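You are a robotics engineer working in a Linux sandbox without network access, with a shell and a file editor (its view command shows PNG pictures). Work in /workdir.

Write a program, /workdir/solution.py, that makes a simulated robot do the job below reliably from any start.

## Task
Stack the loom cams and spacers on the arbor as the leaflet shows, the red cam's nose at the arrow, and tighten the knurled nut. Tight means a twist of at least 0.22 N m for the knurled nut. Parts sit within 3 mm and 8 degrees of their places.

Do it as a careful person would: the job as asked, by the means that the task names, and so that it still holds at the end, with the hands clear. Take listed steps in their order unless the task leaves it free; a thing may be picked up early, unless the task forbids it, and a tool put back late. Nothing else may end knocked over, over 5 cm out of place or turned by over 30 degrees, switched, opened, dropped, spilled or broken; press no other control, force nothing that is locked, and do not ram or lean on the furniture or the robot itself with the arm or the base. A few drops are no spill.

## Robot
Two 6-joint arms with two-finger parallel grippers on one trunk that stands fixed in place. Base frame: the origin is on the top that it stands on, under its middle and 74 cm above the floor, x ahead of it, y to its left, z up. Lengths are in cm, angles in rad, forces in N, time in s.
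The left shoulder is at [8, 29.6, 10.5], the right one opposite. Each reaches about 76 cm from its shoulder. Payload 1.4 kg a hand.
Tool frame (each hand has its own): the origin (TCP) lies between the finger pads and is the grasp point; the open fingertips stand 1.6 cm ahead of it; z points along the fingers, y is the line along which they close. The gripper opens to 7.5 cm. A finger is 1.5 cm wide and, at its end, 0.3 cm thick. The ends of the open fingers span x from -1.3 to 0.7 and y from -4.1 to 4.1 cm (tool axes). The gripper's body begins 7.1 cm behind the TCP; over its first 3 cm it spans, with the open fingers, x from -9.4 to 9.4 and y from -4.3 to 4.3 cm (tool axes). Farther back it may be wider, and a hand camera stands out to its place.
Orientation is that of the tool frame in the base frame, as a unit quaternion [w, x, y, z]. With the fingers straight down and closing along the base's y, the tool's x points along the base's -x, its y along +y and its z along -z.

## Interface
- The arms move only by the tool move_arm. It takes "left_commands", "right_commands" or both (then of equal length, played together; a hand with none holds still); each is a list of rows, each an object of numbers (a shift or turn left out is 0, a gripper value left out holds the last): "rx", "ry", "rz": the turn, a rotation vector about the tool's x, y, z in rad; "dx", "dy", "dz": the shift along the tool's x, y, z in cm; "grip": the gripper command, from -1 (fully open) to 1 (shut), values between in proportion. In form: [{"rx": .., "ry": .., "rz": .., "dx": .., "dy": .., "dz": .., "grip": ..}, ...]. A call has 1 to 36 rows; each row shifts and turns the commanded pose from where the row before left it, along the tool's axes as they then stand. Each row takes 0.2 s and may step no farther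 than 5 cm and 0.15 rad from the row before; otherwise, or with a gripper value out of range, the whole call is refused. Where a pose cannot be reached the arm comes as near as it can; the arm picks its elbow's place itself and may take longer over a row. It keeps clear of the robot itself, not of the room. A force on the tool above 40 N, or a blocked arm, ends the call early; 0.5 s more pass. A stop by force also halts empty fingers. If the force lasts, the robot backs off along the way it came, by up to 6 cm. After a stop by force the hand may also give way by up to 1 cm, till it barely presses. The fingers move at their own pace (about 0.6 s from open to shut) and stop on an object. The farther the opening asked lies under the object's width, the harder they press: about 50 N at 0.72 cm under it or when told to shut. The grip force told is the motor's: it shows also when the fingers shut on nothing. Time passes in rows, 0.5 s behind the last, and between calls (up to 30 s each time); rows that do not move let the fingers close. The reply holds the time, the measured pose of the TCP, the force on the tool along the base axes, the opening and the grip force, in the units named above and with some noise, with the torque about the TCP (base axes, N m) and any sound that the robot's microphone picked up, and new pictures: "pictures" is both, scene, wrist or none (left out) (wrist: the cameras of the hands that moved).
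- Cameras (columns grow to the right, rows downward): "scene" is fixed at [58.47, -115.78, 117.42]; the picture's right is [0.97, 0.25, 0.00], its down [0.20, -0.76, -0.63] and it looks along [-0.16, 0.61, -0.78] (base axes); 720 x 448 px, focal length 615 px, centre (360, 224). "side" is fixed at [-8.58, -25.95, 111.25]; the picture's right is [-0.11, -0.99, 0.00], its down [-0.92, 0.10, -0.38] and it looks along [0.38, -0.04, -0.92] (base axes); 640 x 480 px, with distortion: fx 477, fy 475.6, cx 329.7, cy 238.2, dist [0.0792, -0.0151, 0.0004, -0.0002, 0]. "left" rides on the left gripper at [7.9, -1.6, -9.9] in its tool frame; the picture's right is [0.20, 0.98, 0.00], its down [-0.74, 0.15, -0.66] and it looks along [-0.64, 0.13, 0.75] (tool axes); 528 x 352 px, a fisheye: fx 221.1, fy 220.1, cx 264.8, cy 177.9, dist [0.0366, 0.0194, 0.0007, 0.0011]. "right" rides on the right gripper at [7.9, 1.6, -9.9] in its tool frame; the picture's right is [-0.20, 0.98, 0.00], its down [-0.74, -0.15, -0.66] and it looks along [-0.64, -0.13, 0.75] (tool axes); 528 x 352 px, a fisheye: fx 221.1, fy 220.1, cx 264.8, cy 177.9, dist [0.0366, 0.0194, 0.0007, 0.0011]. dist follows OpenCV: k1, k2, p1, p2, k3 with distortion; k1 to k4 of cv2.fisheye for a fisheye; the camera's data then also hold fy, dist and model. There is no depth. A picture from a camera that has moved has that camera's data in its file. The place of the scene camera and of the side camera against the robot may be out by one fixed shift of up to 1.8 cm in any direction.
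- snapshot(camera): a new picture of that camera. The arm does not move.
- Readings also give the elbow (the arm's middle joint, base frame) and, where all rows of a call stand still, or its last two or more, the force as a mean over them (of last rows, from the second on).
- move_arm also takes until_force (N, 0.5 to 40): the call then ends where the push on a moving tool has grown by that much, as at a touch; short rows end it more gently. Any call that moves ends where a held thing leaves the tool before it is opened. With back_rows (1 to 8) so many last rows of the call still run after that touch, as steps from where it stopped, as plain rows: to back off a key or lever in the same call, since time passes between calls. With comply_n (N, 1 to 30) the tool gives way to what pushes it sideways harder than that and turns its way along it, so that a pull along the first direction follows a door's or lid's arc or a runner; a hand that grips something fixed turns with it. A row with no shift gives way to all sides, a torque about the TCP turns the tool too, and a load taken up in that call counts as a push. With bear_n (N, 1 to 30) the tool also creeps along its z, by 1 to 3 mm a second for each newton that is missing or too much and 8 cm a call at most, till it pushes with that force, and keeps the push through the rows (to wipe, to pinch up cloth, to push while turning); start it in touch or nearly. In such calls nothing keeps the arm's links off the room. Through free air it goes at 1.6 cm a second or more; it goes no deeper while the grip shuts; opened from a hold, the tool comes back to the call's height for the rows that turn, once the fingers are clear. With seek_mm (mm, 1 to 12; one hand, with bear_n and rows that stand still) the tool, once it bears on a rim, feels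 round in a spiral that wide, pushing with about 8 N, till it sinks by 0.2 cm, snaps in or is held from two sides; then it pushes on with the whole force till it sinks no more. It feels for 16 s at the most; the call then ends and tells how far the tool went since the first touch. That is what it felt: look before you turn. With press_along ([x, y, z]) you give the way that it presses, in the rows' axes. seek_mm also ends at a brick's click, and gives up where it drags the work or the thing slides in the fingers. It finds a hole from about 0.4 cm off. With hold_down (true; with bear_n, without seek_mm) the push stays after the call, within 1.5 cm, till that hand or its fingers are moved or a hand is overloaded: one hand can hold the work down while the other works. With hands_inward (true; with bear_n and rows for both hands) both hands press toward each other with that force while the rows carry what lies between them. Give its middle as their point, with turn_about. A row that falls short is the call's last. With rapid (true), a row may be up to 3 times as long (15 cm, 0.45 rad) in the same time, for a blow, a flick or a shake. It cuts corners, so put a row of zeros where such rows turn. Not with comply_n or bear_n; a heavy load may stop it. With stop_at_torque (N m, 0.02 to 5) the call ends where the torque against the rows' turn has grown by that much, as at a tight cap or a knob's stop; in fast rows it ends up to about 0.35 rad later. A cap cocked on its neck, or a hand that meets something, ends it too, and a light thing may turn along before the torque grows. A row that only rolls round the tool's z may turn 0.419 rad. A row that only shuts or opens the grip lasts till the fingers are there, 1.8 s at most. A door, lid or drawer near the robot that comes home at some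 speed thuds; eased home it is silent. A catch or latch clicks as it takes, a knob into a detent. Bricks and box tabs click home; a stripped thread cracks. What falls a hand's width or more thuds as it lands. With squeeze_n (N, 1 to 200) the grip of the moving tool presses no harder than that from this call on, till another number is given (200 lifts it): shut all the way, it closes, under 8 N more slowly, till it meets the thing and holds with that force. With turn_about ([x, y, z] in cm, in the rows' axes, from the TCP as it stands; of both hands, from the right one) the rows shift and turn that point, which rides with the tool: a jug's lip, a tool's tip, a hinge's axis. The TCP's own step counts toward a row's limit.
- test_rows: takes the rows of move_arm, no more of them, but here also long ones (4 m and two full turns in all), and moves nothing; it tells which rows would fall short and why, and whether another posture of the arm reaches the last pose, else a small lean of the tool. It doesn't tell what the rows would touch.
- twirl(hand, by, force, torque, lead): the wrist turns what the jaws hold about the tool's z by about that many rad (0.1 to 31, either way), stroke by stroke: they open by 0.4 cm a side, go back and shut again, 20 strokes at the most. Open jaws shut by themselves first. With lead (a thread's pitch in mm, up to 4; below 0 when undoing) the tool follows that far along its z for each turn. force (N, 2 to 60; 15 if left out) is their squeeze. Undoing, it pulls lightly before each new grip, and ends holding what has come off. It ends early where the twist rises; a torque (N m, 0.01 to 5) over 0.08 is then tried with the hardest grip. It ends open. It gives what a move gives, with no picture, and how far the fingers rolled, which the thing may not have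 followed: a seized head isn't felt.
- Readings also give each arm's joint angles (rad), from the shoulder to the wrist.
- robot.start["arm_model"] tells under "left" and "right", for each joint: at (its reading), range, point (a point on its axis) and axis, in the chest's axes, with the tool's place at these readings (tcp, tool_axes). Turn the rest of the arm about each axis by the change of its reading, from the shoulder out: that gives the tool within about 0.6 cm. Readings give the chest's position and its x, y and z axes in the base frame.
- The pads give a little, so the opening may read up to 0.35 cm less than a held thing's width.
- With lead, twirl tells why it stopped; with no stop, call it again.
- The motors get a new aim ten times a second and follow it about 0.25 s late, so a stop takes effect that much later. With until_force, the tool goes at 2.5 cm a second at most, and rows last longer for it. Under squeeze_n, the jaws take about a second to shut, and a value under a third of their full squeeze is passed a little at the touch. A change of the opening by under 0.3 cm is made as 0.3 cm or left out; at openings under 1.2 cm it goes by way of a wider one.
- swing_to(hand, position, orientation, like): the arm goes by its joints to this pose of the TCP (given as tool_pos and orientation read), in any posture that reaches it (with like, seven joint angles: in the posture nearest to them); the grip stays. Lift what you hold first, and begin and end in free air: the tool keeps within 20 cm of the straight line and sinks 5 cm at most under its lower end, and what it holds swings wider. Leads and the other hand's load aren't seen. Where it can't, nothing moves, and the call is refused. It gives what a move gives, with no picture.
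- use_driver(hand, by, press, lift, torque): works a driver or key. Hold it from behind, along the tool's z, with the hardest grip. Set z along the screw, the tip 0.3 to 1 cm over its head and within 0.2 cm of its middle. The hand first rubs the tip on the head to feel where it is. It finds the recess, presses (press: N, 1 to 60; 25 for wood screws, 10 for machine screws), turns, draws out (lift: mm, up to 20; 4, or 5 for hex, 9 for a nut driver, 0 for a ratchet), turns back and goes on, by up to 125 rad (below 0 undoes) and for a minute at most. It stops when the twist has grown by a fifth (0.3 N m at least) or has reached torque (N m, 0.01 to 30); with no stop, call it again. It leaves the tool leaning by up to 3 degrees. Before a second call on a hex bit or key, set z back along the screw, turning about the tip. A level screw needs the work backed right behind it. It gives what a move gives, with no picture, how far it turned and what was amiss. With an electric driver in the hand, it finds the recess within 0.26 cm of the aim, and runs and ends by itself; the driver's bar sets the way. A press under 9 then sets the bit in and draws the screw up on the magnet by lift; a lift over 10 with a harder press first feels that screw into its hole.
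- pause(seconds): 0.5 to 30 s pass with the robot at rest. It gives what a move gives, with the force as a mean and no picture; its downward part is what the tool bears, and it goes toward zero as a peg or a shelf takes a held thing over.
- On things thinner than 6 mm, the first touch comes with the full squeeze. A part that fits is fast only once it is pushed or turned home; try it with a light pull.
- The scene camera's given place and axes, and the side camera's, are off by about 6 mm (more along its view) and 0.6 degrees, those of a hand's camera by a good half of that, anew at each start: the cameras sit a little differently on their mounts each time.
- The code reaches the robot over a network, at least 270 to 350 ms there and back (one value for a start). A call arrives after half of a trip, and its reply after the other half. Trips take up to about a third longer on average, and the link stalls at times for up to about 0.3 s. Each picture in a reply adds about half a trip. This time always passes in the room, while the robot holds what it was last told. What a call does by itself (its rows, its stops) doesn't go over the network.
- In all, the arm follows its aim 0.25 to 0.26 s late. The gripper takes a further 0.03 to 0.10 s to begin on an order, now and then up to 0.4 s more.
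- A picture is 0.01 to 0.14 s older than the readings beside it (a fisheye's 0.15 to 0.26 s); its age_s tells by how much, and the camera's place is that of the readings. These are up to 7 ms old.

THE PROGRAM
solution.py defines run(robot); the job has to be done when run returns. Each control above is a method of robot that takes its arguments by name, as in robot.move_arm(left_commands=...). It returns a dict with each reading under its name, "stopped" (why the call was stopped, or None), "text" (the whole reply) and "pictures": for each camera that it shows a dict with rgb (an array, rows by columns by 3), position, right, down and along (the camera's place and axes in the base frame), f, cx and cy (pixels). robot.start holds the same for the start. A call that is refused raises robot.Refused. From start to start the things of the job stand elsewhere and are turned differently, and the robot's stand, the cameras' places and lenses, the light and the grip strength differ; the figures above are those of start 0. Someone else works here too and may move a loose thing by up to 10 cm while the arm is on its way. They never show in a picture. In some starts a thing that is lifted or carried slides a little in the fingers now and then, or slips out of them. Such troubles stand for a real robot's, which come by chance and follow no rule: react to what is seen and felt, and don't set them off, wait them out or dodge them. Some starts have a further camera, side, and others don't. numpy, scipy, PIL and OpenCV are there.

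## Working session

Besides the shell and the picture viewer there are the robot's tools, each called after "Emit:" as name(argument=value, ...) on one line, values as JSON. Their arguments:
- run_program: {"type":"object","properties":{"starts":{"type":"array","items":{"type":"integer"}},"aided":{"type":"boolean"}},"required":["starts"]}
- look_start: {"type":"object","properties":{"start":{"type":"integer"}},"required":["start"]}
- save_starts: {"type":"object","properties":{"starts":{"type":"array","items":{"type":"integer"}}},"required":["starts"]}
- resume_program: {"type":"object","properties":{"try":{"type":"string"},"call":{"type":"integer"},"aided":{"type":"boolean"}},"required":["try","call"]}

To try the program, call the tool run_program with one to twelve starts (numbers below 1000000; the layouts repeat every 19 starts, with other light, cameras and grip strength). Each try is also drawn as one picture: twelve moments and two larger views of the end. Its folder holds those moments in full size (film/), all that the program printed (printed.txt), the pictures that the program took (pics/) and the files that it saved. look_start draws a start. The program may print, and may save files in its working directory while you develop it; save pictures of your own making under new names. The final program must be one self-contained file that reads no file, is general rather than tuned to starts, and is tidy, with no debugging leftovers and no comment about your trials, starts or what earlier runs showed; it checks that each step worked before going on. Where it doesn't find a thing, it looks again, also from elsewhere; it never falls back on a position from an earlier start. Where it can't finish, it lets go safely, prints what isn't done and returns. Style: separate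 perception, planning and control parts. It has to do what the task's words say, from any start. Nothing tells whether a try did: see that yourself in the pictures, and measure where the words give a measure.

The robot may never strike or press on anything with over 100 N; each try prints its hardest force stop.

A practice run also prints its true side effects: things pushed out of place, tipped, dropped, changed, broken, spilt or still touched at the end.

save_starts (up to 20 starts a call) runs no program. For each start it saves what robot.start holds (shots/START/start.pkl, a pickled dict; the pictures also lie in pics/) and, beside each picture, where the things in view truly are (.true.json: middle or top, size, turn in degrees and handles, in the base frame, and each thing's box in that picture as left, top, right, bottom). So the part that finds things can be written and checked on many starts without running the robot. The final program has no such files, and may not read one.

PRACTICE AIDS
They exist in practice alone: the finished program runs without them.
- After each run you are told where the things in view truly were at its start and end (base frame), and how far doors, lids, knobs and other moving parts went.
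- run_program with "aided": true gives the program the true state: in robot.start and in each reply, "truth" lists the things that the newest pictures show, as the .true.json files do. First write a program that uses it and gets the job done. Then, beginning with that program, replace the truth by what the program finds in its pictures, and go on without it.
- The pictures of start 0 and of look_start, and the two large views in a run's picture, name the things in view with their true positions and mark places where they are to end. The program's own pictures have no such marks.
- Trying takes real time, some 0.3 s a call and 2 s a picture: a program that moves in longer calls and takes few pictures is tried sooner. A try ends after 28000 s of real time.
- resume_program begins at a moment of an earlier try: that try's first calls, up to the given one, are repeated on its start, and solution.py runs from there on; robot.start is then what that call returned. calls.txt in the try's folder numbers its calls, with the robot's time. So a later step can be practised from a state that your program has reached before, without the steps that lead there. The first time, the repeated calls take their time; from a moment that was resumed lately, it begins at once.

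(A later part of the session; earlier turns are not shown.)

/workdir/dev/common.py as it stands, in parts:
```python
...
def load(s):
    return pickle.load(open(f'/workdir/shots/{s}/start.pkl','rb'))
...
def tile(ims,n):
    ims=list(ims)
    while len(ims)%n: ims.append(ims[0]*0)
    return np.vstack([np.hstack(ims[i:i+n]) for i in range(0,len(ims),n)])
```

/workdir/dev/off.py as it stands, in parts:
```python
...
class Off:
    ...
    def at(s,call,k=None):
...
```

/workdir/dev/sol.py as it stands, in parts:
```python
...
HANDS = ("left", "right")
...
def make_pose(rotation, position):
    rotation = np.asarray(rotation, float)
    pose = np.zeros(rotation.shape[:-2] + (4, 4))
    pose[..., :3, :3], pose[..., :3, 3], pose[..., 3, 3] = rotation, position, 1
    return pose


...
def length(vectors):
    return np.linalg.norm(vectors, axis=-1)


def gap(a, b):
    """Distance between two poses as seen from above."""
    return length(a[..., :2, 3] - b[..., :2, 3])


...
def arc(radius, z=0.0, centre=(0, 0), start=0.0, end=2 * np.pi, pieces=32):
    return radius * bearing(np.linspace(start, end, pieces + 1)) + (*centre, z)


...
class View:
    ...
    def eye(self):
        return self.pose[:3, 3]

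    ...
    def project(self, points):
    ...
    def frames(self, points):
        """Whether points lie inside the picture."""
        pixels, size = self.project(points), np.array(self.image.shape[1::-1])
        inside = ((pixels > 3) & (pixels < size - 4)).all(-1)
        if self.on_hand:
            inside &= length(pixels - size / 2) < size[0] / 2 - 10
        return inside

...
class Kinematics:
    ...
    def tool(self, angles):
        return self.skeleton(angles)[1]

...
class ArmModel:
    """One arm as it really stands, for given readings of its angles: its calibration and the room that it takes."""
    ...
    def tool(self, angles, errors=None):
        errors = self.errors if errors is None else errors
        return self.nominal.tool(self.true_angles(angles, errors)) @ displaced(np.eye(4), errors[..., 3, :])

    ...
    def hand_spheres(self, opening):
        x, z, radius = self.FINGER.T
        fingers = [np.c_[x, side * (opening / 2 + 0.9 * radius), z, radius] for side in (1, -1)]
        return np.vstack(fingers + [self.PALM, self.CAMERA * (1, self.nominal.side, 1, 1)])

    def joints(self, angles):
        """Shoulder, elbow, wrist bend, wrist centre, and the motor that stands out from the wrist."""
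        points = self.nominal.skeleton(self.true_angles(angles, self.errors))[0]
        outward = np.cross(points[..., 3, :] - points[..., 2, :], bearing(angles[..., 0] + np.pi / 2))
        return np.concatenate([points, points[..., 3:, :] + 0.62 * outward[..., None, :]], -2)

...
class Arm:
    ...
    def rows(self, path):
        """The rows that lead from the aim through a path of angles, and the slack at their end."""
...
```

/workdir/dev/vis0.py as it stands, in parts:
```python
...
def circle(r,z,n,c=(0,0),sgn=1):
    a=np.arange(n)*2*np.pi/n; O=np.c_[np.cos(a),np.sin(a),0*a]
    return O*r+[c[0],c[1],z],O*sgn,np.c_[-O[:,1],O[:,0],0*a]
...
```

```bash
cd /workdir; cat dev/src/g_job.py
```

```text
class Handler:
    """The skills with which a hand takes a part, carries it and puts it on the arbor."""

    def __init__(self, cell):
        self.cell, self.world = cell, cell.world

    def sight(self, arm, part):
        """Measures anew a part that lies under the open hand."""
        view = self.cell.look(arm)[0].behind(self.world.arbor()[2:])
        guess = flat_pose(*part.pose[:2, 3], yaw_of(part.pose), self.world.resting_height(part.pose[:3, 3]))
        fit = fit_part(view, part.kind, guess, doubts(0.5, 0.5, 0.25, 0.015, 0.015, 0.1 if part.kind.is_cam else 1e-3),
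                       0.6 * view.pixels_per_cm(guess[:3, 3]))
        say("sight", part.kind.name, fit.support, fit.in_sight, twist_between(part.pose, fit.pose), fit.pose[2, 3], view=view, show=[(OUTLINES[part.kind], fit.pose)])
        if fit.support < 0.55:
            self.cell.note_parts(view)
            raise Trouble(f"the {part.kind.name} is not where it was seen")
        part.pose = flat_pose(*fit.pose[:2, 3], yaw_of(fit.pose), fit.pose[2, 3])

    def approach(self, part, grasp, stages):
        """Steers the fingers by the hand's camera through stages: heights above the grasp, each with its tolerance."""
        arm = self.cell.arm(grasp.model.hand)
        arm.set_opening(grasp.opening)
        self.cell.travel(arm, arm.model.angles(raised(part.pose @ grasp.pose, GraspPlanner.READY)))
        self.sight(arm, part)
        for height, tolerance in stages:
            for _ in range(3):
                arm.reach(raised(part.pose @ grasp.pose, height), tolerance, 1 if height == 0 else 3)
                self.sight(arm, part)
                miss = twist_between(arm.tool, raised(part.pose @ grasp.pose, height))[:3]
                say("miss", height, miss)
                if length(miss) < 1.3 * tolerance:
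                    break
            if length(miss) > 0.7:
                raise Trouble(f"the {arm.hand} hand does not get to the {part.kind.name}")
        return arm

    def drag(self, part, press, shift):
        """Slides a part along the table with the shut fingertips in its bore."""
        arm = self.approach(part, press, [(0.6, 0.12)])
        for offset in (0, shift):
            arm.push(shifted(raised(part.pose @ press.pose, -0.6), offset))
            say("drag", twist_between(arm.model.tool(arm.aim), arm.tool))
        part.pose = flat_pose(*arm.tool[:2, 3], yaw_of(part.pose))
        self.rise(arm)

    def take(self, part, grasp):
        """Grips a part on the table and lifts it."""
        kind = part.kind
        arm = self.approach(part, grasp, [(kind.height + 0.6, 0.3), (0, 0.2)])
        arm.set_opening(0)
        say("grip", arm.opening, arm.squeeze)
        if not arm.holds(kind):
            raise Trouble(f"the fingers closed to {arm.opening} cm, which does not fit the {kind.name}")
        in_tool = inverse(arm.tool) @ part.pose
        arm.load = Part(kind, shifted(in_tool, (0, -in_tool[1, 3], 0)))
        self.taken_as = arm.load.pose
        self.world.parts.remove(part)
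        arm.reach(raised(arm.tool, GraspPlanner.READY), 0.6, 1)
        self.watch_load(arm)
        return arm

    def watch_load(self, arm):
        """Checks that the part is still in the fingers and measures how it sits there."""
        view, plate_seen = self.cell.look(arm)
        kind = arm.load.kind
        if not arm.holds(kind):
            raise Trouble(f"the {kind.name} has slipped out of the fingers")
        guess = arm.tool @ self.taken_as
        fit = fit_part(view, kind, guess, doubts(0.2, 0.2, 0.2, 0.02, 0.02, 0.1 if kind.is_cam else 1e-3), 7, arm.tool @ arm.load.pose)
        say("load", fit.support, plate_seen, twist_between(np.eye(4), inverse(guess) @ fit.pose),
            twist_between(np.eye(4), inverse(self.world.plate) @ fit.pose), view=view, show=[(OUTLINES[kind], fit.pose), (PLATE_OUTLINE + ARBOR_OUTLINE, self.world.plate)])
        if fit.support > 0.5:
            arm.load.pose = inverse(arm.tool) @ fit.pose
        return plate_seen

    def set_down(self, arm, spot):
        """Lays the held part on the table."""
        self.cell.travel(arm, arm.model.angles(raised(spot, GraspPlanner.READY) @ inverse(arm.load.pose)))
        self.watch_load(arm)
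        arm.reach(raised(spot, 1) @ inverse(arm.load.pose), 0.3, 2)
        for depth in (0.1, 0.4, 0.7, 1.0):
            if arm.push(raised(spot, -depth) @ inverse(arm.load.pose)) > 0.3:
                break
        self.world.parts.append(Part(arm.load.kind, spot, 1.0, True))
        self.let_go(arm)

    def on_arbor(self, arm, step, z, spin=0.0):
        """The tool's pose that has the held part's underside at this height on the arbor's axis."""
        load = arm.load.pose
        yaw = yaw_of(self.world.place(step) if arm.load.kind.is_cam else arm.tool @ load)
        place = flat_pose(*self.world.plate[:2, 3], yaw + spin, z)
        return arm.model.tool(leaned(arm.model, place, inverse(load), lean_allowed(z))[0])

    def carry_to_arbor(self, arm, planner):
        spins = [0] if arm.load.kind.is_cam else np.arange(0, 2 * np.pi, 10 * DEG)
        spun = make_pose(turn(2, spins), (0, 0, 0)) @ inverse(arm.load.pose)
        best, z = spun[planner.costs_at_arbor(arm.model, spun).argmin()], STUD_TOP + 2
        self.cell.travel(arm, leaned(arm.model, self.world.place(planner.step, z), best, lean_allowed(z))[0])
        self.watch_load(arm)

    def centre(self, arm, step, z, tolerance=0.12):
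        """Brings the held part on to the arbor's axis at this height, as the hand's camera sees both."""
        for _ in range(5):
            arm.reach(self.on_arbor(arm, step, z), 0.7 * tolerance, 2)
            plate_seen = self.watch_load(arm)
            miss = twist_between(arm.tool @ arm.load.pose, self.on_arbor(arm, step, z) @ arm.load.pose)
            say("centre", z, miss, "lean", tilt_of(arm.tool @ arm.load.pose) / DEG)
            if plate_seen and length(miss[:2]) < tolerance and abs(miss[2]) < 0.25:
                return
        if not plate_seen or length(miss[:2]) > 2 * tolerance:
            raise Trouble(f"the {arm.load.kind.name} does not come to rest over the arbor")

    def lower(self, arm, step, z, most_lag):
        """Lowers the held part along the arbor's axis; if it lags, it is wriggled under a light push."""
        wriggle = (0.05 if arm.load.kind.is_cam else 0.25) * np.sign(arm.angles[5])
        for deeper, spin in ((0, 0), (0.2, wriggle), (0.3, -wriggle), (0.4, wriggle), (0.4, -wriggle)):
            lag = arm.push(self.on_arbor(arm, step, z - deeper, spin)) - deeper
            say("down", z, deeper, lag)
            if lag < most_lag:
                return
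        raise Trouble(f"the {arm.load.kind.name} catches on the arbor")

    def thread(self, arm, step):
        """Sets the held nut on the stud, or slides a cam or ring down as far as the palm stays clear of the stud."""
        self.centre(arm, step, STUD_TOP + 0.45)
        self.lower(arm, step, STUD_TOP - 0.8, 0.5)
        if arm.load.kind is NUT:
            return
        heights = np.arange(self.world.place(step)[2, 3], SHANK_TOP, 0.2)
        angles = arm.model.angles(np.array([self.on_arbor(arm, step, z) for z in heights]))
        room = arm.model.clearance(angles, arm.model.hand_spheres(arm.opening)[-14:], self.world.arbor())
        lowest = heights[room < 0.3].max(initial=heights[0] - 0.2) + 0.2
        entered = max(SHANK_TOP - 1.1, heights[0] - 0.2)
        self.centre(arm, step, SHANK_TOP + 0.4)
        self.lower(arm, step, entered, 0.5)
        for z in np.arange(lowest, entered, 3.0)[::-1]:
            self.lower(arm, step, z, 0.6)
        self.watch_load(arm)

    def rise(self, arm):
        """Lifts the hand straight up till it is clear of the arbor or of the parts, leaning it as the wrist needs."""
        tool = arm.tool
        height = FINGERTIP + (STUD_TOP + 1.2 if gap(tool, self.world.plate) < 3 else GraspPlanner.READY)
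        arm.aim = arm.angles if tool[2, 3] < arm.model.tool(arm.aim)[2, 3] else arm.aim
        for z in np.arange(height, tool[2, 3], -3.0)[::-1]:
            tips = flat_pose(*tool[:2, 3], 0, z - FINGERTIP)
            goal = leaned(arm.model, tips, inverse(tips) @ raised(tool, z - tool[2, 3]), 25 * DEG)[0]
            arm.follow(arm.line(arm.model.tool(goal), 1.0))

    def let_go(self, arm):
        """Opens the fingers and lifts them clear."""
        arm.set_opening(max(arm.opening, 2 * arm.load.kind.radius) + 1.6 if arm.load else arm.opening + 1.0)
        arm.load = None
        self.rise(arm)


class NutTurner:
    """Turns the nut down the stud with the fingers, stroke by stroke, and feels for the twist at its seat."""
    TIPS, OPENING = 13.1, 5.0  # the fingertips' height, which is clear of the collar, and their opening between strokes
    ROW = 0.125  # the turn of one row
    TIGHT = 0.34  # the rise of the twist in N m over that of the running nut: the 0.22 asked for, and a margin
    MOST_TURN = 60

    def __init__(self, cell):
        self.cell, self.world, self.readings = cell, cell.world, []

    def stroke(self, arm, tips=TIPS):
        """The longest run of angles through which the hand can turn clockwise about the arbor's axis."""
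        places = make_pose(turn(2, -np.arange(0, 4 * np.pi, self.ROW)), (*self.world.plate[:2, 3], tips))
        angles = leaned(arm.model, places, make_pose(hand_down(0, 0), (0, 0, FINGERTIP)), 4 * DEG)[0]
        free = arm.model.nominal.leeway(angles) > LEEWAY - 0.015
        free[free] = arm.model.clearance(angles[free], arm.model.hand_spheres(self.OPENING), self.cell.obstacles(arm)) > 0.3
        runs = [list(run) for is_free, run in itertools.groupby(range(len(free)), free.__getitem__) if is_free]
        return angles[max(runs, key=len, default=[])]

    def rises(self):
        """The readings of the twist, less what the joints' friction and the running nut show."""
        return np.subtract(self.readings, min(np.median(self.readings), 0.2))

    def tight(self):
        return self.rises()[-1] > self.TIGHT or len(self.readings) > 8 and self.rises()[-8:].min() > 0.8 * self.TIGHT

    def tighten(self, arm):
        """With the hand round the nut: turns it till it is tight."""
        turned = 0
        while turned < self.MOST_TURN:
            arm.set_opening(self.OPENING)
            self.cell.look(arm)
            path = self.stroke(arm)
            if len(path) < 6:
                raise Trouble(f"the {arm.hand} hand has no room to turn the nut")
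            arm.follow(path[abs(path[:, 5] - arm.angles[5]).argmin()::-1])
            arm.reach(arm.model.tool(path[0]), 0.12, 3)
            arm.set_opening(0)
            if not arm.holds(NUT):
                raise Trouble(f"the fingers closed to {arm.opening} cm, which does not fit the nut")
            row = 1
            while row < len(path):
                count = 3 if self.readings and self.rises()[-1] < 0.1 else 1
                arm.follow(path[row:row + count])
                self.readings.append(arm.torque)
                row += count
                if self.tight():
                    say("tight", turned + row * self.ROW, np.array(self.readings[-10:]), np.median(self.readings))
                    return
            turned += (len(path) - 1) * self.ROW
            say("stroke", turned, np.array(self.readings[-10:]), transform(inverse(self.world.plate) @ arm.tool, (0, 0, FINGERTIP)))
        raise Trouble("the nut does not get tight")


class Job:
    """Works through the leaflet's steps."""

    def __init__(self, robot):
        self.cell = Cell(robot)
        self.world, self.handler, self.turner = self.cell.world, Handler(self.cell), NutTurner(self.cell)

    def find_on_arbor(self, view, step):
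        """The pose in which the view shows the step's part on the arbor, or None."""
        kind, seat = STEPS[step][0], self.world.place(step)[2, 3]
        view = view.behind(self.world.arbor(0.25)[2:4])
        doubt = doubts(0.07, 0.07, 0.4, 0.02, 0.02, 0.08 if kind.is_cam else 1e-3)
        fit = fit_part(view, kind, self.world.place(step), doubt, 5)
        say("placed", fit.support, fit.in_sight, twist_between(self.world.place(step), fit.pose), view=view, show=[(OUTLINES[kind], fit.pose)])
        return fit.pose if fit.support > 0.6 else None

    def planner(self, step, part=None):
        cell = self.cell
        return GraspPlanner(self.world, step, {
            arm.model: self.world.obstacles(part) + cell.other(arm).model.solids(cell.other(arm).rest, FULL_OPENING)
            for arm in cell.arms})

    def fetch(self, step):
        """Takes up the step's part so that it can go on the arbor; returns the arm that holds it."""
        cell, kind = self.cell, STEPS[step][0]
        for _ in range(4):
            part = cell.find(kind)
            planner = self.planner(step, part)
            grasp, spot = planner.choose(part.pose, cell.rng)
            if grasp is None:
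                say("plan", kind.name, "drag")
                self.handler.drag(part, *planner.plan_drag(part.pose))
                continue
            say("plan", kind.name, part.pose[:3, 3], grasp.model.hand, np.arcsin(grasp.pose[2, 0]) / DEG, planner.cost, None if spot is None else spot[:2, 3])
            arm = self.handler.take(part, grasp)
            if spot is None:
                return arm
            self.handler.set_down(arm, spot)
        raise Trouble(f"the {kind.name} does not get to where it can be taken to the arbor")

    def put_on(self, step):
        arm = next((arm for arm in self.cell.arms if arm.load), None) or self.fetch(step)
        self.handler.carry_to_arbor(arm, self.planner(step))
        self.handler.thread(arm, step)
        if STEPS[step][0] is NUT:
            arm.load = None
            self.turner.tighten(arm)
            arm.set_opening(NutTurner.OPENING)
        self.handler.let_go(arm)
        self.find_on_arbor(self.cell.look(arm)[0], step)
        self.world.stack.append(STEPS[step][0])

    def recover(self):
        for arm in self.cell.arms:
            if arm.load and arm.holds(arm.load.kind):
                self.handler.rise(arm)
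                continue
            if arm.load:
                self.world.parts.append(Part(arm.load.kind, flat_pose(*arm.tool[:2, 3]), 0.3))
            self.handler.let_go(arm)
```

```bash
cd /workdir; cat dev/build.py dev/rec.py dev/e3.py dev/e4.py dev/off.py dev/t_body.py; ls dev runs
```

```text
import glob,sys
def source(): return ''.join(open(f).read() for f in sorted(glob.glob('/workdir/dev/src/*.py')))
if __name__=='__main__':
    s=source(); open('/workdir/dev/sol.py','w').write(s)
    if len(sys.argv)>1:
        extra=''.join('\n\n'+open(f).read() for f in sys.argv[1:] if f!='final')
        open('/workdir/solution.py','w').write(s+extra)
import pickle, time, traceback, os
np.set_printoptions(precision=2, suppress=True, linewidth=200)
REC=None
class Recorder:
    def __init__(s, robot):
        global REC
        s.robot=robot; s.start=robot.start; s.Refused=robot.Refused; s.log=[('start',{},robot.start)]; s.notes=[]; s.lines=[]; REC=s
    def __getattr__(s, name):
        def call(**k):
            r=getattr(s.robot,name)(**k); s.log.append((name,k,r))
            if r.get('stopped') or 'sound' in r.get('text','').lower() or 'heard' in r.get('text','').lower(): say('CALL',name,r.get('stopped'),[l for l in r['text'].split('\n') if 'sound' in l.lower() or 'heard' in l.lower()])
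            return r
        return call
    def note(s,*a): s.notes.append((len(s.log)-1,*a))
    def save(s):
        for _,_,r in s.log:
            for p in (r.get('pictures') or {}).values():
                if not isinstance(p['rgb'],bytes): p['rgb']=cv2.imencode('.png',p['rgb'])[1].tobytes()
        pickle.dump((s.log,s.notes),open('log.pkl','wb')); open('say.txt','w').write('\n'.join(s.lines)+'\n')
def say(*a,view=None,show=()):
    if REC is None: return
    t=[r.get('t') for _,_,r in REC.log[-3:] if r.get('t') is not None]
    line=f"{len(REC.log)-1} t{t[-1] if t else 0:.0f} "+' '.join(f'{x:.2f}' if isinstance(x,(float,np.floating)) else str(np.r_[x[:3],x[3:]/DEG]) if isinstance(x,np.ndarray) and x.shape==(6,) else str(x) for x in a); REC.lines.append(line)
    if JOB is not None and JOB.world.plate is not None: REC.note('state',get_state(JOB))
    if view is not None:
        pts=[]
        for O,pose in show:
            P=transform(pose,O.seen_from(transform(inverse(pose),view.eye))); pts.append((view.project(P),view.sees(P)))
        REC.note('view',line,view.pose.copy(),pts,[p for _,p in show])
JOB=None
def get_state(J):
    W=J.world; pp=lambda p:None if p is None else (KINDS.index(p.kind),p.pose.copy(),p.certainty,p.seen_closely)
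    return dict(plate=W.plate,leaflet=W.leaflet,parts=[pp(p) for p in W.parts],stack=[KINDS.index(k) for k in W.stack],cov=J.cell.calibration.covariance.copy(),fixed=dict(J.cell.fixed_poses),
        arms=[dict(errors=a.model.errors.copy(),mount=a.model.mount,play=a.play,slack=a.slack,aim=a.aim,rest=a.rest,load=pp(a.load)) for a in J.cell.arms])
def restore(R,run,call):
    import glob
    log,N=pickle.load(open(glob.glob(f'/workdir/runs/{run}*/log.pkl')[0],'rb')); now=R.robot.start; st=log[0][2]
    for p in st['pictures'].values(): p['rgb']=cv2.imdecode(np.frombuffer(p['rgb'],np.uint8),1)
    R.start=st; R.log[0]=('start',{},st); J=Job(R); S=[n for n in N if n[1]=='state' and n[0]<=call][-1][2]; W=J.world; pp=lambda p:None if p is None else Part(KINDS[p[0]],*p[1:])
    W.plate,W.leaflet,W.parts,W.stack=S['plate'],S['leaflet'],[pp(p) for p in S['parts']],[KINDS[k] for k in S['stack']]; J.cell.calibration.covariance=S['cov']; J.cell.fixed_poses=S['fixed']
    last=[r for _,_,r in log[:call+1] if 'left_joint angles' in r][-1]
    for a,s in zip(J.cell.arms,S['arms']):
        a.model.errors,a.model.mount,a.play,a.slack,a.aim,a.rest,a.load=s['errors'],s['mount'],s['play'],s['slack'],s['aim'],s['rest'],pp(s['load']); a.read(last)
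    global JOB; JOB=J
    return J
def run(robot):
    global JOB
    R=Recorder(robot); msgs=[]
    try:
        JOB=J=Job(R); J.cell.prepare(); say('parts',[(p.kind.name[:3],p.pose[:2,3].round(1).tolist(),round(float(p.certainty),2)) for p in J.world.parts],J.world.plate[:2,3])
        for step in range(9):
            for n in range(4):
                try: J.put_on(step); break
                except Trouble as e:
                    say('TROUBLE',e); print(step,len(R.log),str(e)[:90]); J.recover()
            else: break
        for a in J.cell.arms: J.cell.park(a)
    except Exception: print(traceback.format_exc()[-400:])
    print('stack',len(J.world.stack)); R.save()
def run(robot):
    R=Recorder(robot); J=restore(R,'013_start15',385); arm=[a for a in J.cell.arms if a.load][0]; step=8; h=arm.hand; W=J.world
    last=lambda:[r for _,_,r in R.log if h+'_force' in r][-1]
    def st(tag,look=True,show=True):
        r=last(); T=[]
        if look: J.cell.look(arm); T=[(t['centre'][2],t['yaw']) for t in R.log[-1][2]['truth'] if 'nut' in t['name']]
        if show: print(tag,transform(inverse(W.plate),transform(arm.tool,(0,0,1.6))),round(arm.angles[5],3),round(arm.angles[5]-arm.aim[5],3),r[h+'_force'][2],r[h+'_ft_torque'][2],arm.opening,arm.squeeze,T,r['stopped'] or '',[l for l in r['text'].split('\n') if 'crack' in l or 'sound' in l] or '')
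        return T[0][0] if T else None
    try:
        for z in (13.9,13.2):
            arm.push(J.on_arbor(arm,8,z,arm.load.pose))
        load=arm.load.pose
        def path(by,z):
            part=arm.model.tool(arm.aim)@load; n=int(abs(by)/.125)+1; y=yaw_of(part); z0=part[2,3]
            P=np.array([flat_pose(*W.plate[:2,3],y-by*k/n,z0+(z-z0)*k/n) for k in range(1,n+1)])
            return arm.within_reach(leaned(arm.model,P,inverse(load),5*DEG)[0])
        arm.follow(path(3.7,13.1)); nz=st('first')
        for k in range(14):
            arm.set_opening(4.6); arm.follow(path(-3.7,13.1)); arm.reach(J.on_arbor(arm,8,13.1,load),.1,3)
            arm.set_opening(0); st('shut',False,k in (0,4,8))
            if nz>13.35: arm.follow(path(3.7,13.1)); nz=st('stroke',True,k in (0,4,8))
            else:
                for i in range(30):
                    arm.follow(path(.12,13.1)); st('s')
                    if 'crack' in last()['text']: break
                break
    except Exception: print(traceback.format_exc()[-300:])
    R.save()
import sys,glob,pickle,types; sys.path.insert(0,'/workdir/dev')
from sol import *
import sol
from vw import loadlog
from common import tile
np.set_printoptions(precision=2,suppress=True,linewidth=200)
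sol.say=lambda *a,**k:None
class Off:
    def __init__(s,run):
        s.run=run; s.log,s.N=loadlog(run); s.J=Job(types.SimpleNamespace(start=s.log[0][2]))
        s.lines=open(glob.glob(f'/workdir/runs/{run}*/say.txt')[0]).read().split('\n')
    def at(s,call,k=None):
        J=s.J; W=J.world; S=[n for n in (s.N if k is None else s.N[:k]) if n[1]=='state' and n[0]<=call][-1][2]; pp=lambda p:None if p is None else Part(KINDS[p[0]],*p[1:])
        W.plate,W.leaflet,W.parts,W.stack=S['plate'],S['leaflet'],[pp(p) for p in S['parts']],[KINDS[k] for k in S['stack']]; J.cell.calibration.covariance=S['cov'].copy(); J.cell.fixed_poses=S['fixed']
        last=[r for _,_,r in s.log[:call+1] if 'left_joint angles' in r][-1]
        for a,x in zip(J.cell.arms,S['arms']):
            a.model.errors,a.model.mount,a.play,a.slack,a.aim,a.rest,a.load=x['errors'].copy(),x['mount'],x['play'],x['slack'],x['aim'],x['rest'],pp(x['load']); a.read(last)
        j=call
        while not s.log[j][2].get('pictures'): j-=1
        cam,pic=list(s.log[j][2]['pictures'].items())[0]; s.truth=s.log[j][2].get('truth'); s.arm=J.cell.arm(cam) if cam in HANDS else None
        return J.cell.view(cam,pic)
    def views(s,what):
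        plans={int(l.split()[0]):l.split()[3] for l in s.lines if ' plan ' in l}
        for k,n in enumerate(s.N):
            if n[1]=='view' and n[2].split()[2]==what:
                ks=[c for c in plans if c<=n[0]]; yield (plans[max(ks)] if ks else None),n,s.at(n[0],k)
def overlay(view,shows,crop=40,size=220,text=''):
    sc=size/(2*crop); im=cv2.resize(np.ascontiguousarray(view.lens['rgb'][:,:,::-1]),None,fx=sc,fy=sc,interpolation=cv2.INTER_CUBIC); c=None
    for O,pose in shows:
        P=transform(pose,O.seen_from(transform(inverse(pose),view.eye))); U=view.project(P); c=U.mean(0) if c is None else c
        for u in U[view.sees(P)]:
            x,y=np.round((u+.5)*sc-.5).astype(int)
            if 0<=x<im.shape[1]-1 and 0<=y<im.shape[0]-1: im[y:y+2,x:x+2]=(255,0,255)
    im=cv2.getRectSubPix(im,(size,size),tuple(map(float,c*sc))); cv2.putText(im,text,(3,12),0,.4,(0,0,255)); return im
from off import *
import re
st,out=pickle.load(open('/workdir/runs/021_start4/body.pkl','rb')); M={h:ArmModel(st,h) for h in HANDS}
A={h:[] for h in HANDS}; Y={h:[] for h in HANDS}
for h,path,t in out:
    m=re.search(r'\(row (\d): ([^;]*)',t)
    if not m: A[h].append(path[-1]); Y[h].append(0)
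    elif "robot's body" in m.group(2): A[h].append(path[int(m.group(1))-1]); Y[h].append(1)
if __name__=='__main__':
  for h in HANDS:
    a=np.array(A[h]); y=np.array(Y[h]); m=M[h]; c=m.clearance(a,m.hand_spheres(7.5),World.MAST); print(h,len(y),y.sum())
    for lo,hi in ((-9,0),(0,1),(1,2),(2,3),(3,4),(4,4.99),(4.99,9)): s=(c>=lo)&(c<hi); print(' ',lo,hi,s.sum(),y[s].sum())
  im=np.full((2,500,1000,3),255,np.uint8)
  for k,h in enumerate(HANDS):
    a=np.array(A[h]); y=np.array(Y[h]); m=M[h]; S=m.hand_spheres(7.5); P=transform(m.tool(a),S[:,:3])
    for Pk in P[y==0]:
        for p,r in zip(Pk,S[:,3]):
            if p[2]<8: cv2.circle(im[0],(int(500-p[1]*14),int(330-p[0]*14)),int(r*14),(200,200,200),-1)
            if 12<p[2]<24: cv2.circle(im[1],(int(500-p[1]*14),int(330-p[0]*14)),int(r*14),(200,200,200),-1)
  for i in im:
    for y in range(-30,31,10): cv2.line(i,(500-y*14,0),(500-y*14,500),(255,0,0))
    for x in range(-10,21,10): cv2.line(i,(0,330-x*14),(1000,330-x*14),(255,0,0))
  cv2.imwrite('/workdir/v/a.png',np.vstack(im))
dev:
build.py
cal1.py
cal2.pkl
cal2.py
cal3.pkl
cal3.py
cal4.pkl
cal4.py
common.py
e1.py
e2.py
e3.py
e4.py
e5.py
fing.py
fing2.py
fing3.py
hm.py
obst.py
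off.py
rec.py
sc.py
show.py
sol.py
src
t_arb.py
t_arb2.py
t_ba.py
t_body.py
t_body2.py
t_cal.py
t_cal2.py
t_det.py
t_grasp.py
t_kal.py
t_kin.py
t_plate.py
t_play.py
t_ring.py
t_ring2.py
t_ring3.py
t_ring4.py
t_ring5.py
vis0.py
vw.py
x1.py
x2.py
x3.py
x4.py
xlib.py

runs:
002_start5
003_start5
004_start5
005_start5
006_start5
007_start1
008_start0
008_start12
008_start13
008_start15
008_start17
008_start18
008_start3
008_start4
008_start6
008_start8
009_start4
010_start13
011_start13
011_start15
011_start3
011_start8
012_start13
013_start0
013_start13
013_start15
013_start8
014_start13
015_start15
016_start15
017_start15
018_start15
019_start15
020_start1
020_start16
020_start2
020_start4
021_start4
022_start1
022_start16
022_start3
022_start4
022_start5
022_start6
022_start7
022_start9
023_start7
```

```bash
cd /workdir; cat dev/e5.py; cat dev/t_body2.py; cat dev/vw.py; cat dev/common.py | head -60; sed -n '/boxes = /,+2p' dev/src/c_kin.py
```

```text
def run(robot):
    import pickle
    rng=np.random.default_rng(1); out=[]
    for hand in HANDS:
        M=ArmModel(robot.start,hand); M.barred=[M.foot]; K=M.nominal; now=K.from_readings(robot.start[hand+'_joint angles']); T0=read_pose(robot.start,hand); n=0
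        feet=[Solid(prism(arc(3.5,centre=(8,29.6*s),pieces=16),9)) for s in (1,-1)]; M.barred=feet
        while n<900:
            b=bearing(rng.uniform(-2,2)); p=np.array((8,29.6*rng.choice((1,-1)),rng.uniform(1.7,7)))+b*rng.uniform(5,17)
            T=make_pose(hand_down(rng.uniform(-np.pi,np.pi),rng.uniform(-50,35)*DEG),p); a=K.angles(T); U=K.angles(shifted(T,b*6+(0,0,4)))
            if not K.leeway(a)>.05 or not K.leeway(U)>.05: continue
            c=M.clearance(np.array([a,U]),M.hand_spheres(7.5),World.MAST)
            if c[0]<-.5 or c[1]<2.5: continue
            path=np.vstack([np.linspace(now,U,5)[1:],a]); P=np.array([T0,*K.tool(path)]); st=twist_between(np.eye(4),inverse(P[:-1])@P[1:])
            rows=[dict(zip(("dx","dy","dz","rx","ry","rz"),map(float,s))) for s in st]
            try: r=robot.test_rows(**{hand+'_commands':rows})
            except robot.Refused as e: print(e); break
            out.append((hand,path,r['text'])); n+=1
    pickle.dump((robot.start,out),open('body.pkl','wb'))
from t_body import *
from scipy.optimize import minimize
a=np.vstack([A[h] for h in HANDS]); y=np.r_[Y['left'],Y['right']]; side=np.r_[np.ones(len(Y['left'])),-np.ones(len(Y['right']))]
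T=np.vstack([M[h].nominal.tool(np.array(A[h])) for h in HANDS]); JT=np.vstack([M[h].joints(np.array(A[h])) for h in HANDS])
def seg(P,a,b):
    a=np.asarray(a,float); d=b-a; t=np.clip(((P-a)*d).sum(-1)/(d*d).sum(-1),0,1); return length(P-a-t[...,None]*d)
def dist(p,hard=False):
    S=p[:4*K].reshape(K,4); rm,rm2,rf,hf,ru=p[4*K:]
    C=np.einsum('nij,nkj->nki',T[:,:3,:3],S[None,:,:3]*np.c_[side*0+1,side,side*0+1][:,None])+T[:,None,:3,3]
    D=np.stack([seg(C,(.5,0,0),np.array((.5,0,6)))-rm,seg(C,(.5,0,10),np.array((-15.5,0,55)))-rm2,seg(C,(8,29.6,0),np.array((8,29.6,hf)))-rf,seg(C,(8,-29.6,0),np.array((8,-29.6,hf)))-rf,seg(C,JT[:,:1],JT[:,1:2])-ru],-1)-S[:,3,None]
    D=D.reshape(len(D),-1)
    return D.min(1) if hard else -.3*np.log(np.exp(-D/.3).sum(1))
loss=lambda p:np.logaddexp(0,dist(p)*(2*y-1)*1.5).sum()+.02*((p-p0)**2).sum()
for S0 in ([(-4,0,-8,7),(8,-1.7,-10.6,2),(0,0,-1,3)],[(-4,3,-8,4),(-4,-3,-8,4),(8,-1.7,-10.6,2),(0,3,-1,2),(0,-3,-1,2),(-4.5,0,-15,4)]):
    K=len(S0); p0=np.r_[np.ravel(S0),5,2.6,5,10,4.5]; r=minimize(loss,p0,method='L-BFGS-B',options=dict(maxiter=150)); d=dist(r.x,True)
    print(r.fun,((d<0)!=y).sum(),r.x[:4*K].reshape(K,4).round(1).tolist(),r.x[4*K:]); print([(lo,int(((d>lo)&(y==1)).sum()),int(((d<lo)&(y==0)).sum())) for lo in (0,.5,1,1.5,2,3)])
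"""python dev/vw.py RUN idx... : overlays of noted views"""
import sys,pickle,glob,cv2,numpy as np
sys.path.insert(0,'/workdir/dev'); from common import tile
def loadlog(run):
    log,N=pickle.load(open(glob.glob(f'/workdir/runs/{run}*/log.pkl')[0],'rb'))
    for _,_,r in log:
        for p in (r.get('pictures') or {}).values():
            if isinstance(p['rgb'],bytes): p['rgb']=cv2.imdecode(np.frombuffer(p['rgb'],np.uint8),1)
    return log,N
def draw(log,n,crop,scale):
    i,_,line,pose,pts,_=n; j=i
    while not log[j][2].get('pictures'): j-=1
    im=list(log[j][2]['pictures'].values())[0]['rgb'][:,:,::-1]; im=cv2.resize(im,None,fx=scale,fy=scale,interpolation=cv2.INTER_CUBIC)
    for P,s in pts:
        for u,ok in zip(P,s):
            x,y=np.round((u+.5)*scale-.5).astype(int)
            if ok and 0<=x<im.shape[1]-1 and 0<=y<im.shape[0]-1: im[y:y+1+(scale>2),x:x+2]=(255,0,255)
    if crop: im=cv2.getRectSubPix(im,(int(2*crop*scale),)*2,tuple(map(float,pts[0][0].mean(0)*scale)))
    cv2.putText(im,line[:40],(3,14),0,.45,(0,0,255)); return im
if __name__=='__main__':
    a=sys.argv[1:]; crop=0; scale=1.5; cols=2
    if a[0]=='-c': crop=int(a[1]); scale=150/crop; cols=5; a=a[2:]
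    ims=[]
    for x in a:
        if '_' in x: log,N=loadlog(x); continue
        ims+=[draw(log,n,crop,scale) for n in N if n[1]=='view' and (n[0]==int(x) if x.isdigit() else x in n[2])]
    cv2.imwrite('/workdir/v/a.png',tile(ims[:30],cols)); print(len(ims))
import pickle, cv2, numpy as np, json, glob
def load(s):
    return pickle.load(open(f'/workdir/shots/{s}/start.pkl','rb'))
def truth(s):
    th={}
    for f in glob.glob(f'/workdir/shots/{s}/pics/*.true.json'):
        for t in json.load(open(f))['things']:
            th[(t['name'],tuple(t['centre']))]=t
    return list(th.values())
def proj(p,X):
    X=np.asarray(X,float); sh=X.shape[:-1]
    R=np.array([p['right'],p['down'],p['along']],float)
    c=(X.reshape(-1,3)-np.array(p['position']))@R.T
    x=c[:,0]/c[:,2]; y=c[:,1]/c[:,2]
    m=p.get('model')
    if m=='fisheye':
        r=np.hypot(c[:,0],c[:,1]); t=np.arctan2(r,c[:,2]); k=p['dist']
        td=t*(1+k[0]*t**2+k[1]*t**4+k[2]*t**6+k[3]*t**8)
        x=c[:,0]/r*td; y=c[:,1]/r*td
    elif m=='radial':
        k1,k2,p1,p2,k3=p['dist']; r2=x*x+y*y; g=1+k1*r2+k2*r2*r2+k3*r2**3
        x,y=x*g+2*p1*x*y+p2*(r2+2*x*x), y*g+p1*(r2+2*y*y)+2*p2*x*y
    return np.stack([p['f']*x+p['cx'],p.get('fy',p['f'])*y+p['cy']],-1).reshape(sh+(2,))
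def tile(ims,n):
    ims=list(ims)
    while len(ims)%n: ims.append(ims[0]*0)
    return np.vstack([np.hstack(ims[i:i+n]) for i in range(0,len(ims),n)])
        boxes = (prism(rectangle(-x, x, -y, y), PLATE_TOP + 0.2), prism(rectangle(-150, 150, 44, 60), 40),
                 prism(rectangle(-150, -70, -34, 48), 27), prism(rectangle(70, 150, -34, 48), 27))
        loose = [part_solid(part.kind, part.pose) for part in self.parts if part is not without and part.certainty > 0.35]
```

```bash
cd /workdir; cat runs/022_start7/printed.txt | head -30; tail -20 runs/022_start7/say.txt | cut -c1-220; echo; cat runs/022_start3/printed.txt | head; cat runs/022_start9/printed.txt | head -20; ls shots | head -30
```

```text
1 74 no hand can get at the spacer where it lies
3 158 no hand can get at the spacer where it lies
5 257 no hand can get at the spacer where it lies
5 262 no hand can get at the spacer where it lies
5 271 no hand can get at the spacer where it lies
5 303 no hand can get at the spacer where it lies
stack 5
226 t613 load 1.00 False [ 0.03  0.01  0.03  0.43 -0.2   0.18] [-33.31  -8.35   4.4    0.34   0.16 122.99]
229 t628 load 1.00 True [ 0.01  0.    0.06  0.43 -0.21 -0.03] [  -0.44    0.21   15.62    3.27    4.66 -179.45]
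232 t632 load 1.00 True [ 0.01 -0.    0.06  0.18 -0.06 -0.02] [  0.01   0.02  14.35   0.07  -0.17 179.94]
232 t632 centre 14.45 [-0.02  0.01  0.1  -0.95 -0.83  0.06] lean 0.12
233 t635 down 13.20 0 0.06
235 t636 load 1.00 True [ 0.03 -0.    0.04  0.38 -0.27  0.11] [   0.02    0.06   12.53   -0.49   -0.22 -179.9 ]
235 t636 centre 12.60 [-0.06  0.02  0.07 -0.31 -0.15 -0.1 ] lean 0.34
236 t639 down 11.10 0 0.06
237 t640 down 10.80 0 0.07
238 t643 down 7.80 0 0.03
239 t643 load 0.64 True [ 0.05  0.01 -0.01  0.26 -0.55  0.11] [ -0.03  -0.02   7.77   0.84  -0.1  180.  ]
244 t651 placed 0.97 0.92 [ 0.01  0.04 -0.03  0.33  0.09 -0.75]
256 t686 plan spacer drag
256 t686 TROUBLE no hand can get at the spacer where it lies
261 t699 plan spacer drag
261 t699 TROUBLE no hand can get at the spacer where it lies
270 t728 plan spacer drag
270 t728 TROUBLE no hand can get at the spacer where it lies
302 t836 plan spacer drag
302 t836 TROUBLE no hand can get at the spacer where it lies

2 114 the yellow cam is not where it was seen
2 125 the yellow cam is not where it was seen
2 137 the yellow cam is not where it was seen
2 150 the yellow cam is not where it was seen
stack 2
8 351 the left arm stopped short: stopped in row 5 (left hand): the held thing left the tool; th
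8 378 the left arm stopped short: stopped in row 29 (left hand): the held thing left the tool; t
8 415 the fingers closed to 2.81 cm, which does not fit the nut
8 485 no knurled nut is to be found
stack 8
0
1
10
11
12
13
14
15
16
17
18
2
3
4
5
6
7
8
9
```

```bash
cd /workdir/dev; export OMP_NUM_THREADS=1 OPENBLAS_NUM_THREADS=1; cat > t_body3.py <<'E'
from off import *
import re,collections
st,out=pickle.load(open('/workdir/runs/023_start7/body.pkl','rb')); M={h:ArmModel(st,h) for h in HANDS}
c=collections.Counter(); rows=[]
for h,path,t in out:
    ms=re.findall(r'row (\d): ([^;)]*)',t)
    c[tuple((a,b[:40]) for a,b in ms)]+=1
    rows.append((h,path,ms,t))
if __name__=='__main__':
    for k,v in c.most_common(20): print(v,k)
    for r in rows[:6]: print(r[3])
E
python t_body3.py
```

```text
1257 ()
422 (('5', "the arm would meet the robot's body"),)
101 (('5', 'the arm would meet the other arm'),)
15 (('4', 'the arm would meet the other arm'),)
4 (('4', "the arm would meet the robot's body"),)
1 (('3', "the arm would meet the robot's body"),)
every row is in reach
every row is in reach
every row is in reach
every row is in reach
every row is in reach
every row is in reach
```

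```bash
cd /workdir/dev; export OMP_NUM_THREADS=1 OPENBLAS_NUM_THREADS=1; cat > t_body4.py <<'E'
from t_body3 import *
from scipy.optimize import minimize
D=[(h,p[-1],0 if not ms else 1 if 'body' in ms[0][1] else 2) for h,p,ms,t in rows if not ms or ms[0][0]=='5']
a=np.array([d[1] for d in D]); y=np.array([d[2] for d in D]); side=np.array([1 if d[0]=='left' else -1 for d in D])
T=np.array([M[d[0]].nominal.tool(d[1]) for d in D]); JT=np.array([M[d[0]].joints(d[1]) for d in D])
own=np.sign(T[:,1,3])==side
print(own.sum(),[(o,k,int(((own==o)&(y==k)).sum())) for o in (True,False) for k in range(3)])
foot=np.c_[np.full(len(D),8),29.6*np.sign(T[:,1,3]),np.zeros(len(D))]
def seg(P,a,b):
    a=np.asarray(a,float); d=b-a; t=np.clip(((P-a)*d).sum(-1)/(d*d).sum(-1),0,1); return length(P-a-t[...,None]*d)
r=gap(T,make_pose(np.tile(np.eye(3),(len(D),1,1)),foot))
if __name__=='__main__':
  for lo in range(5,17):
    s=own&(r>=lo)&(r<lo+1); print(lo,s.sum(),(y[s]>0).sum(), 'az<1.7',(s&(abs(a[:,0])<1.7)).sum(),(y[s&(abs(a[:,0])<1.7)]>0).sum())
  # where does the foot's axis pass, in the tool frame, for accepted poses
  im=np.full((2,4,400,400,3),255,np.uint8)
  for j,z in enumerate((2,6,10,14)):
    P=np.einsum('nji,nj->ni',T[:,:3,:3],foot+(0,0,z)-T[:,:3,3]); P[:,1]*=side
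    for k,s in enumerate((own,~own)):
      for p,yy in zip(P[s],y[s]): cv2.circle(im[k,j],(int(200+p[0]*9),int(200-p[1]*9)),2,(0,0,255) if yy else (0,160,0),-1)
      cv2.circle(im[k,j],(200,200),90,(0,0,0))
  cv2.imwrite('/workdir/v/a.png',np.vstack([np.hstack(i) for i in im]))
E
python t_body4.py
```

```text
1438 [(True, 0, 1108), (True, 1, 330), (True, 2, 0), (False, 0, 149), (False, 1, 92), (False, 2, 101)]
5 2 1 az<1.7 2 1
6 7 2 az<1.7 7 2
7 18 10 az<1.7 18 10
8 30 14 az<1.7 30 14
9 54 25 az<1.7 51 22
10 72 31 az<1.7 67 26
11 150 50 az<1.7 146 46
12 188 58 az<1.7 181 51
13 221 55 az<1.7 210 44
14 216 42 az<1.7 206 36
15 224 25 az<1.7 211 17
16 256 17 az<1.7 228 11
```

View /workdir/v/a.png

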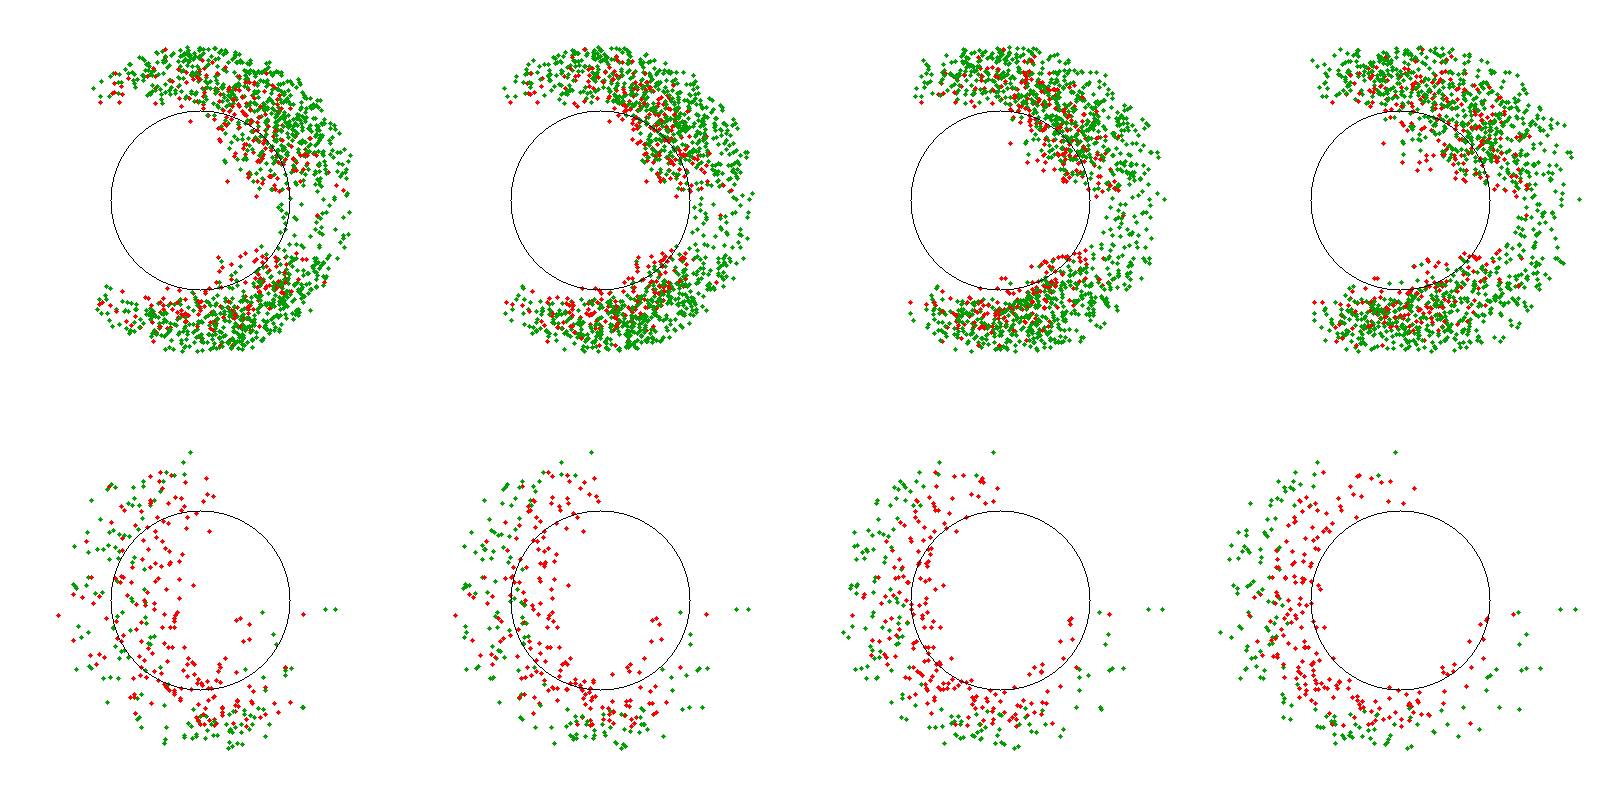

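```bash
cd /workdir/dev; export OMP_NUM_THREADS=1 OPENBLAS_NUM_THREADS=1; cat > t_body5.py <<'E'
from t_body4 import *
Y=(y>0)*1
def spheres(op):
    S=np.array([M[d[0]].hand_spheres(op) for d in D]); return np.einsum('nij,nkj->nki',T[:,:3,:3],S[:,:,:3])+T[:,None,:3,3],S[0,:,3]
C,R=spheres(7.5)
grp=np.r_[np.tile([0,0,0,0,1,1,1,2,2,2,3,3,3,3],2),[4]*9,5,5,6,7,7,7]
def dist(p,s,hard=False):
    hf,ru,rm,rm2=p[8:12]
    f=foot[s][:,None]; F=seg(C[s]-f,(0,0,0),np.array((0,0,hf)))-R-p[:8][grp]
    Dd=np.concatenate([F,seg(C[s],JT[s][:,:1],JT[s][:,1:2])-R-ru,seg(C[s],(.5,0,0),np.array((.5,0,6)))-R-rm],1)
    return Dd.min(1) if hard else -.2*np.log(np.exp(-Dd/.2).sum(1))
for name,s in (('own',own&(abs(a[:,0])<1.7)),('own all',own),('other',~own)):
    p0=np.r_[[6]*8,10,3,5,2.6]
    loss=lambda p:np.logaddexp(0,dist(p,s)*(2*Y[s]-1)*1.5).sum()+.02*((p-p0)**2).sum()
    r=minimize(loss,p0,method='L-BFGS-B',options=dict(maxiter=80)); d=dist(r.x,s,True)
    print(name,s.sum(),r.fun,((d<0)!=Y[s]).sum(),r.x); print([(lo,int(((d>lo)&(Y[s]==1)).sum()),int(((d<lo)&(Y[s]==0)).sum())) for lo in (-1,0,.5,1,1.5,2,3)])
    if name=='own':
        for i in np.flatnonzero(s)[(d>1)&(Y[s]==1)][:15]: print(a[i],T[i,:3,3],side[i],JT[i,2:,:].ravel())
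E
python t_body5.py
```

```text
1438 [(True, 0, 1108), (True, 1, 330), (True, 2, 0), (False, 0, 149), (False, 1, 92), (False, 2, 101)]
own 1357 518.3265251280563 227 [ 2.25  3.09  3.54  2.17  4.01  4.83  4.25  4.46 10.22  4.81  4.59  2.6 ]
[(-1, 279, 0), (0, 135, 92), (0.5, 98, 178), (1, 63, 288), (1.5, 40, 407), (2, 27, 498), (3, 4, 696)]
[ 1.3  -0.34  2.2   1.34  0.06 -0.76] [13.23 41.14  4.57] 1 [10.67 46.66 28.17 10.56 46.23 20.79 11.79 50.64 20.52]
[ 0.7   0.12  2.12  1.42 -0.32  0.51] [ 9.23 42.3   3.48] 1 [25.07 46.08 21.05 22.25 43.7  14.64 25.29 46.27 12.36]
[-1.33 -0.39  2.43  1.12 -0.43  1.53] [19.97 18.98  2.86] 1 [ 9.51 15.88 23.56  9.48 15.99 16.17 10.59 11.54 16.1 ]
[-1.28 -0.32  2.2   1.41  0.07 -0.46] [ 5.97 19.25  4.9 ] 1 [11.06 13.11 27.93 10.75 14.12 20.62 12.05  9.78 19.96]
[ 1.44 -0.37  2.23  1.26  0.04  1.04] [ 4.86 45.19  3.84] 1 [ 8.15 46.42 28.06  8.17 46.6  20.67  8.77 51.14 20.78]
[-0.49 -0.16  2.34  1.2   0.46 -1.08] [11.27 14.81  2.71] 1 [22.37 21.29 22.2  20.86 22.09 15.01 24.8  19.99 13.95]
[ 1.19 -0.42  2.27  1.37 -0.33 -1.8 ] [10.25 44.02  3.13] 1 [11.77 44.33 27.66 11.56 43.82 20.29 13.26 48.06 19.94]
[ 1.51 -0.59  2.41  1.12 -0.3  -0.96] [ 5.36 44.22  1.83] 1 [ 6.66 41.72 26.19  6.74 43.21 18.95  6.99 47.69 19.88]
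[ 1.02  0.03  2.1   1.44 -0.29  0.57] [ 5.94 43.36  4.52] 1 [18.71 50.46 23.56 17.09 47.86 16.84 19.29 51.4  14.94]
[ 1.12 -0.59  2.48  1.08  0.67  1.29] [18.51 39.56  1.71] 1 [10.91 40.07 24.6  11.49 41.24 17.33 13.46 45.3  18.14]
[ 0.94 -0.59  2.47  1.08  0.72  1.29] [20.75 37.    2.35] 1 [12.66 39.13 24.86 13.47 40.25 17.6  16.12 43.89 18.46]
[-1.46 -0.9   2.62  0.84 -0.55 -0.67] [14.1  14.86  1.97] 1 [ 6.71 23.84 23.1   7.17 19.8  16.93  7.6  16.   19.45]
[ 1.59 -0.42  2.32  1.17  0.48  1.42] [ 9.48 46.19  2.2 ] 1 [ 5.66 45.09 26.34  5.65 45.6  18.97  5.54 50.17 19.28]
[-0.64  0.02  2.15  1.36  0.29 -0.6 ] [10.75 17.5   3.08] 1 [24.64 16.02 22.59 22.38 17.72 15.76 25.77 15.18 14.01]
[ 0.76 -0.23  2.33  1.27 -0.43  1.07] [ 6.77 45.24  3.62] 1 [18.89 42.27 23.47 17.69 41.12 16.26 20.93 44.2  15.24]
own all 1438 603.9240209761209 286 [ 2.3   3.15  3.58  2.25  4.08  4.88  4.26  4.41 10.2   4.94  4.59  2.6 ]
[(-1, 329, 0), (0, 162, 124), (0.5, 107, 209), (1, 74, 325), (1.5, 48, 442), (2, 29, 534), (3, 5, 738)]
other 342 88.05410603130312 44 [ 7.33  6.    7.89  5.38  8.52  6.    6.01  6.   10.53  3.    3.56  2.6 ]
[(-1, 53, 2), (0, 23, 21), (0.5, 12, 34), (1, 5, 50), (1.5, 0, 68), (2, 0, 90), (3, 0, 108)]
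```

```bash
cd /workdir/dev; export OMP_NUM_THREADS=1 OPENBLAS_NUM_THREADS=1; cat > t_foot.py <<'E'
from off import *
O=Off('022_start7'); ims=[]
for c in range(240,305):
    if O.log[c][2].get('pictures'):
        v=O.at(c)
        if not v.on_hand: continue
        d=length(v.eye-(8,29.6,0))
        if d<32 and v.frames(np.array([(8,29.6,2.)]))[0]:
            im=cv2.resize(np.ascontiguousarray(v.lens['rgb'][:,:,::-1]),None,fx=1.5,fy=1.5)
            for r,z,col in ((4.5,0,(255,0,255)),(5.4,0,(0,0,255)),(4,7,(0,255,0))):
                for u in v.project(arc(r,z,(8,29.6),pieces=40)): cv2.circle(im,tuple(np.int32(u*1.5)),1,col,-1)
            ims.append(im); print(c,v.eye)
cv2.imwrite('/workdir/v/a.png',tile(ims[:4],2))
E
python t_foot.py
```

```text
247 [16.99 29.33 19.3 ]
249 [16.56 29.75 18.37]
254 [17.65 31.69 18.07]
256 [17.36 29.54 18.13]
261 [16.33 29.   18.47]
265 [14.85 28.05 19.36]
270 [17.2  30.02 18.39]
275 [16.22 29.03 18.68]
280 [17.84 31.21 18.61]
285 [17.04 29.93 19.09]
292 [16.66 28.11 21.96]
294 [16.77 29.39 18.65]
296 [16.59 29.18 19.  ]
299 [ 1.47 11.42 23.72]
302 [16.09 28.52 20.89]
```

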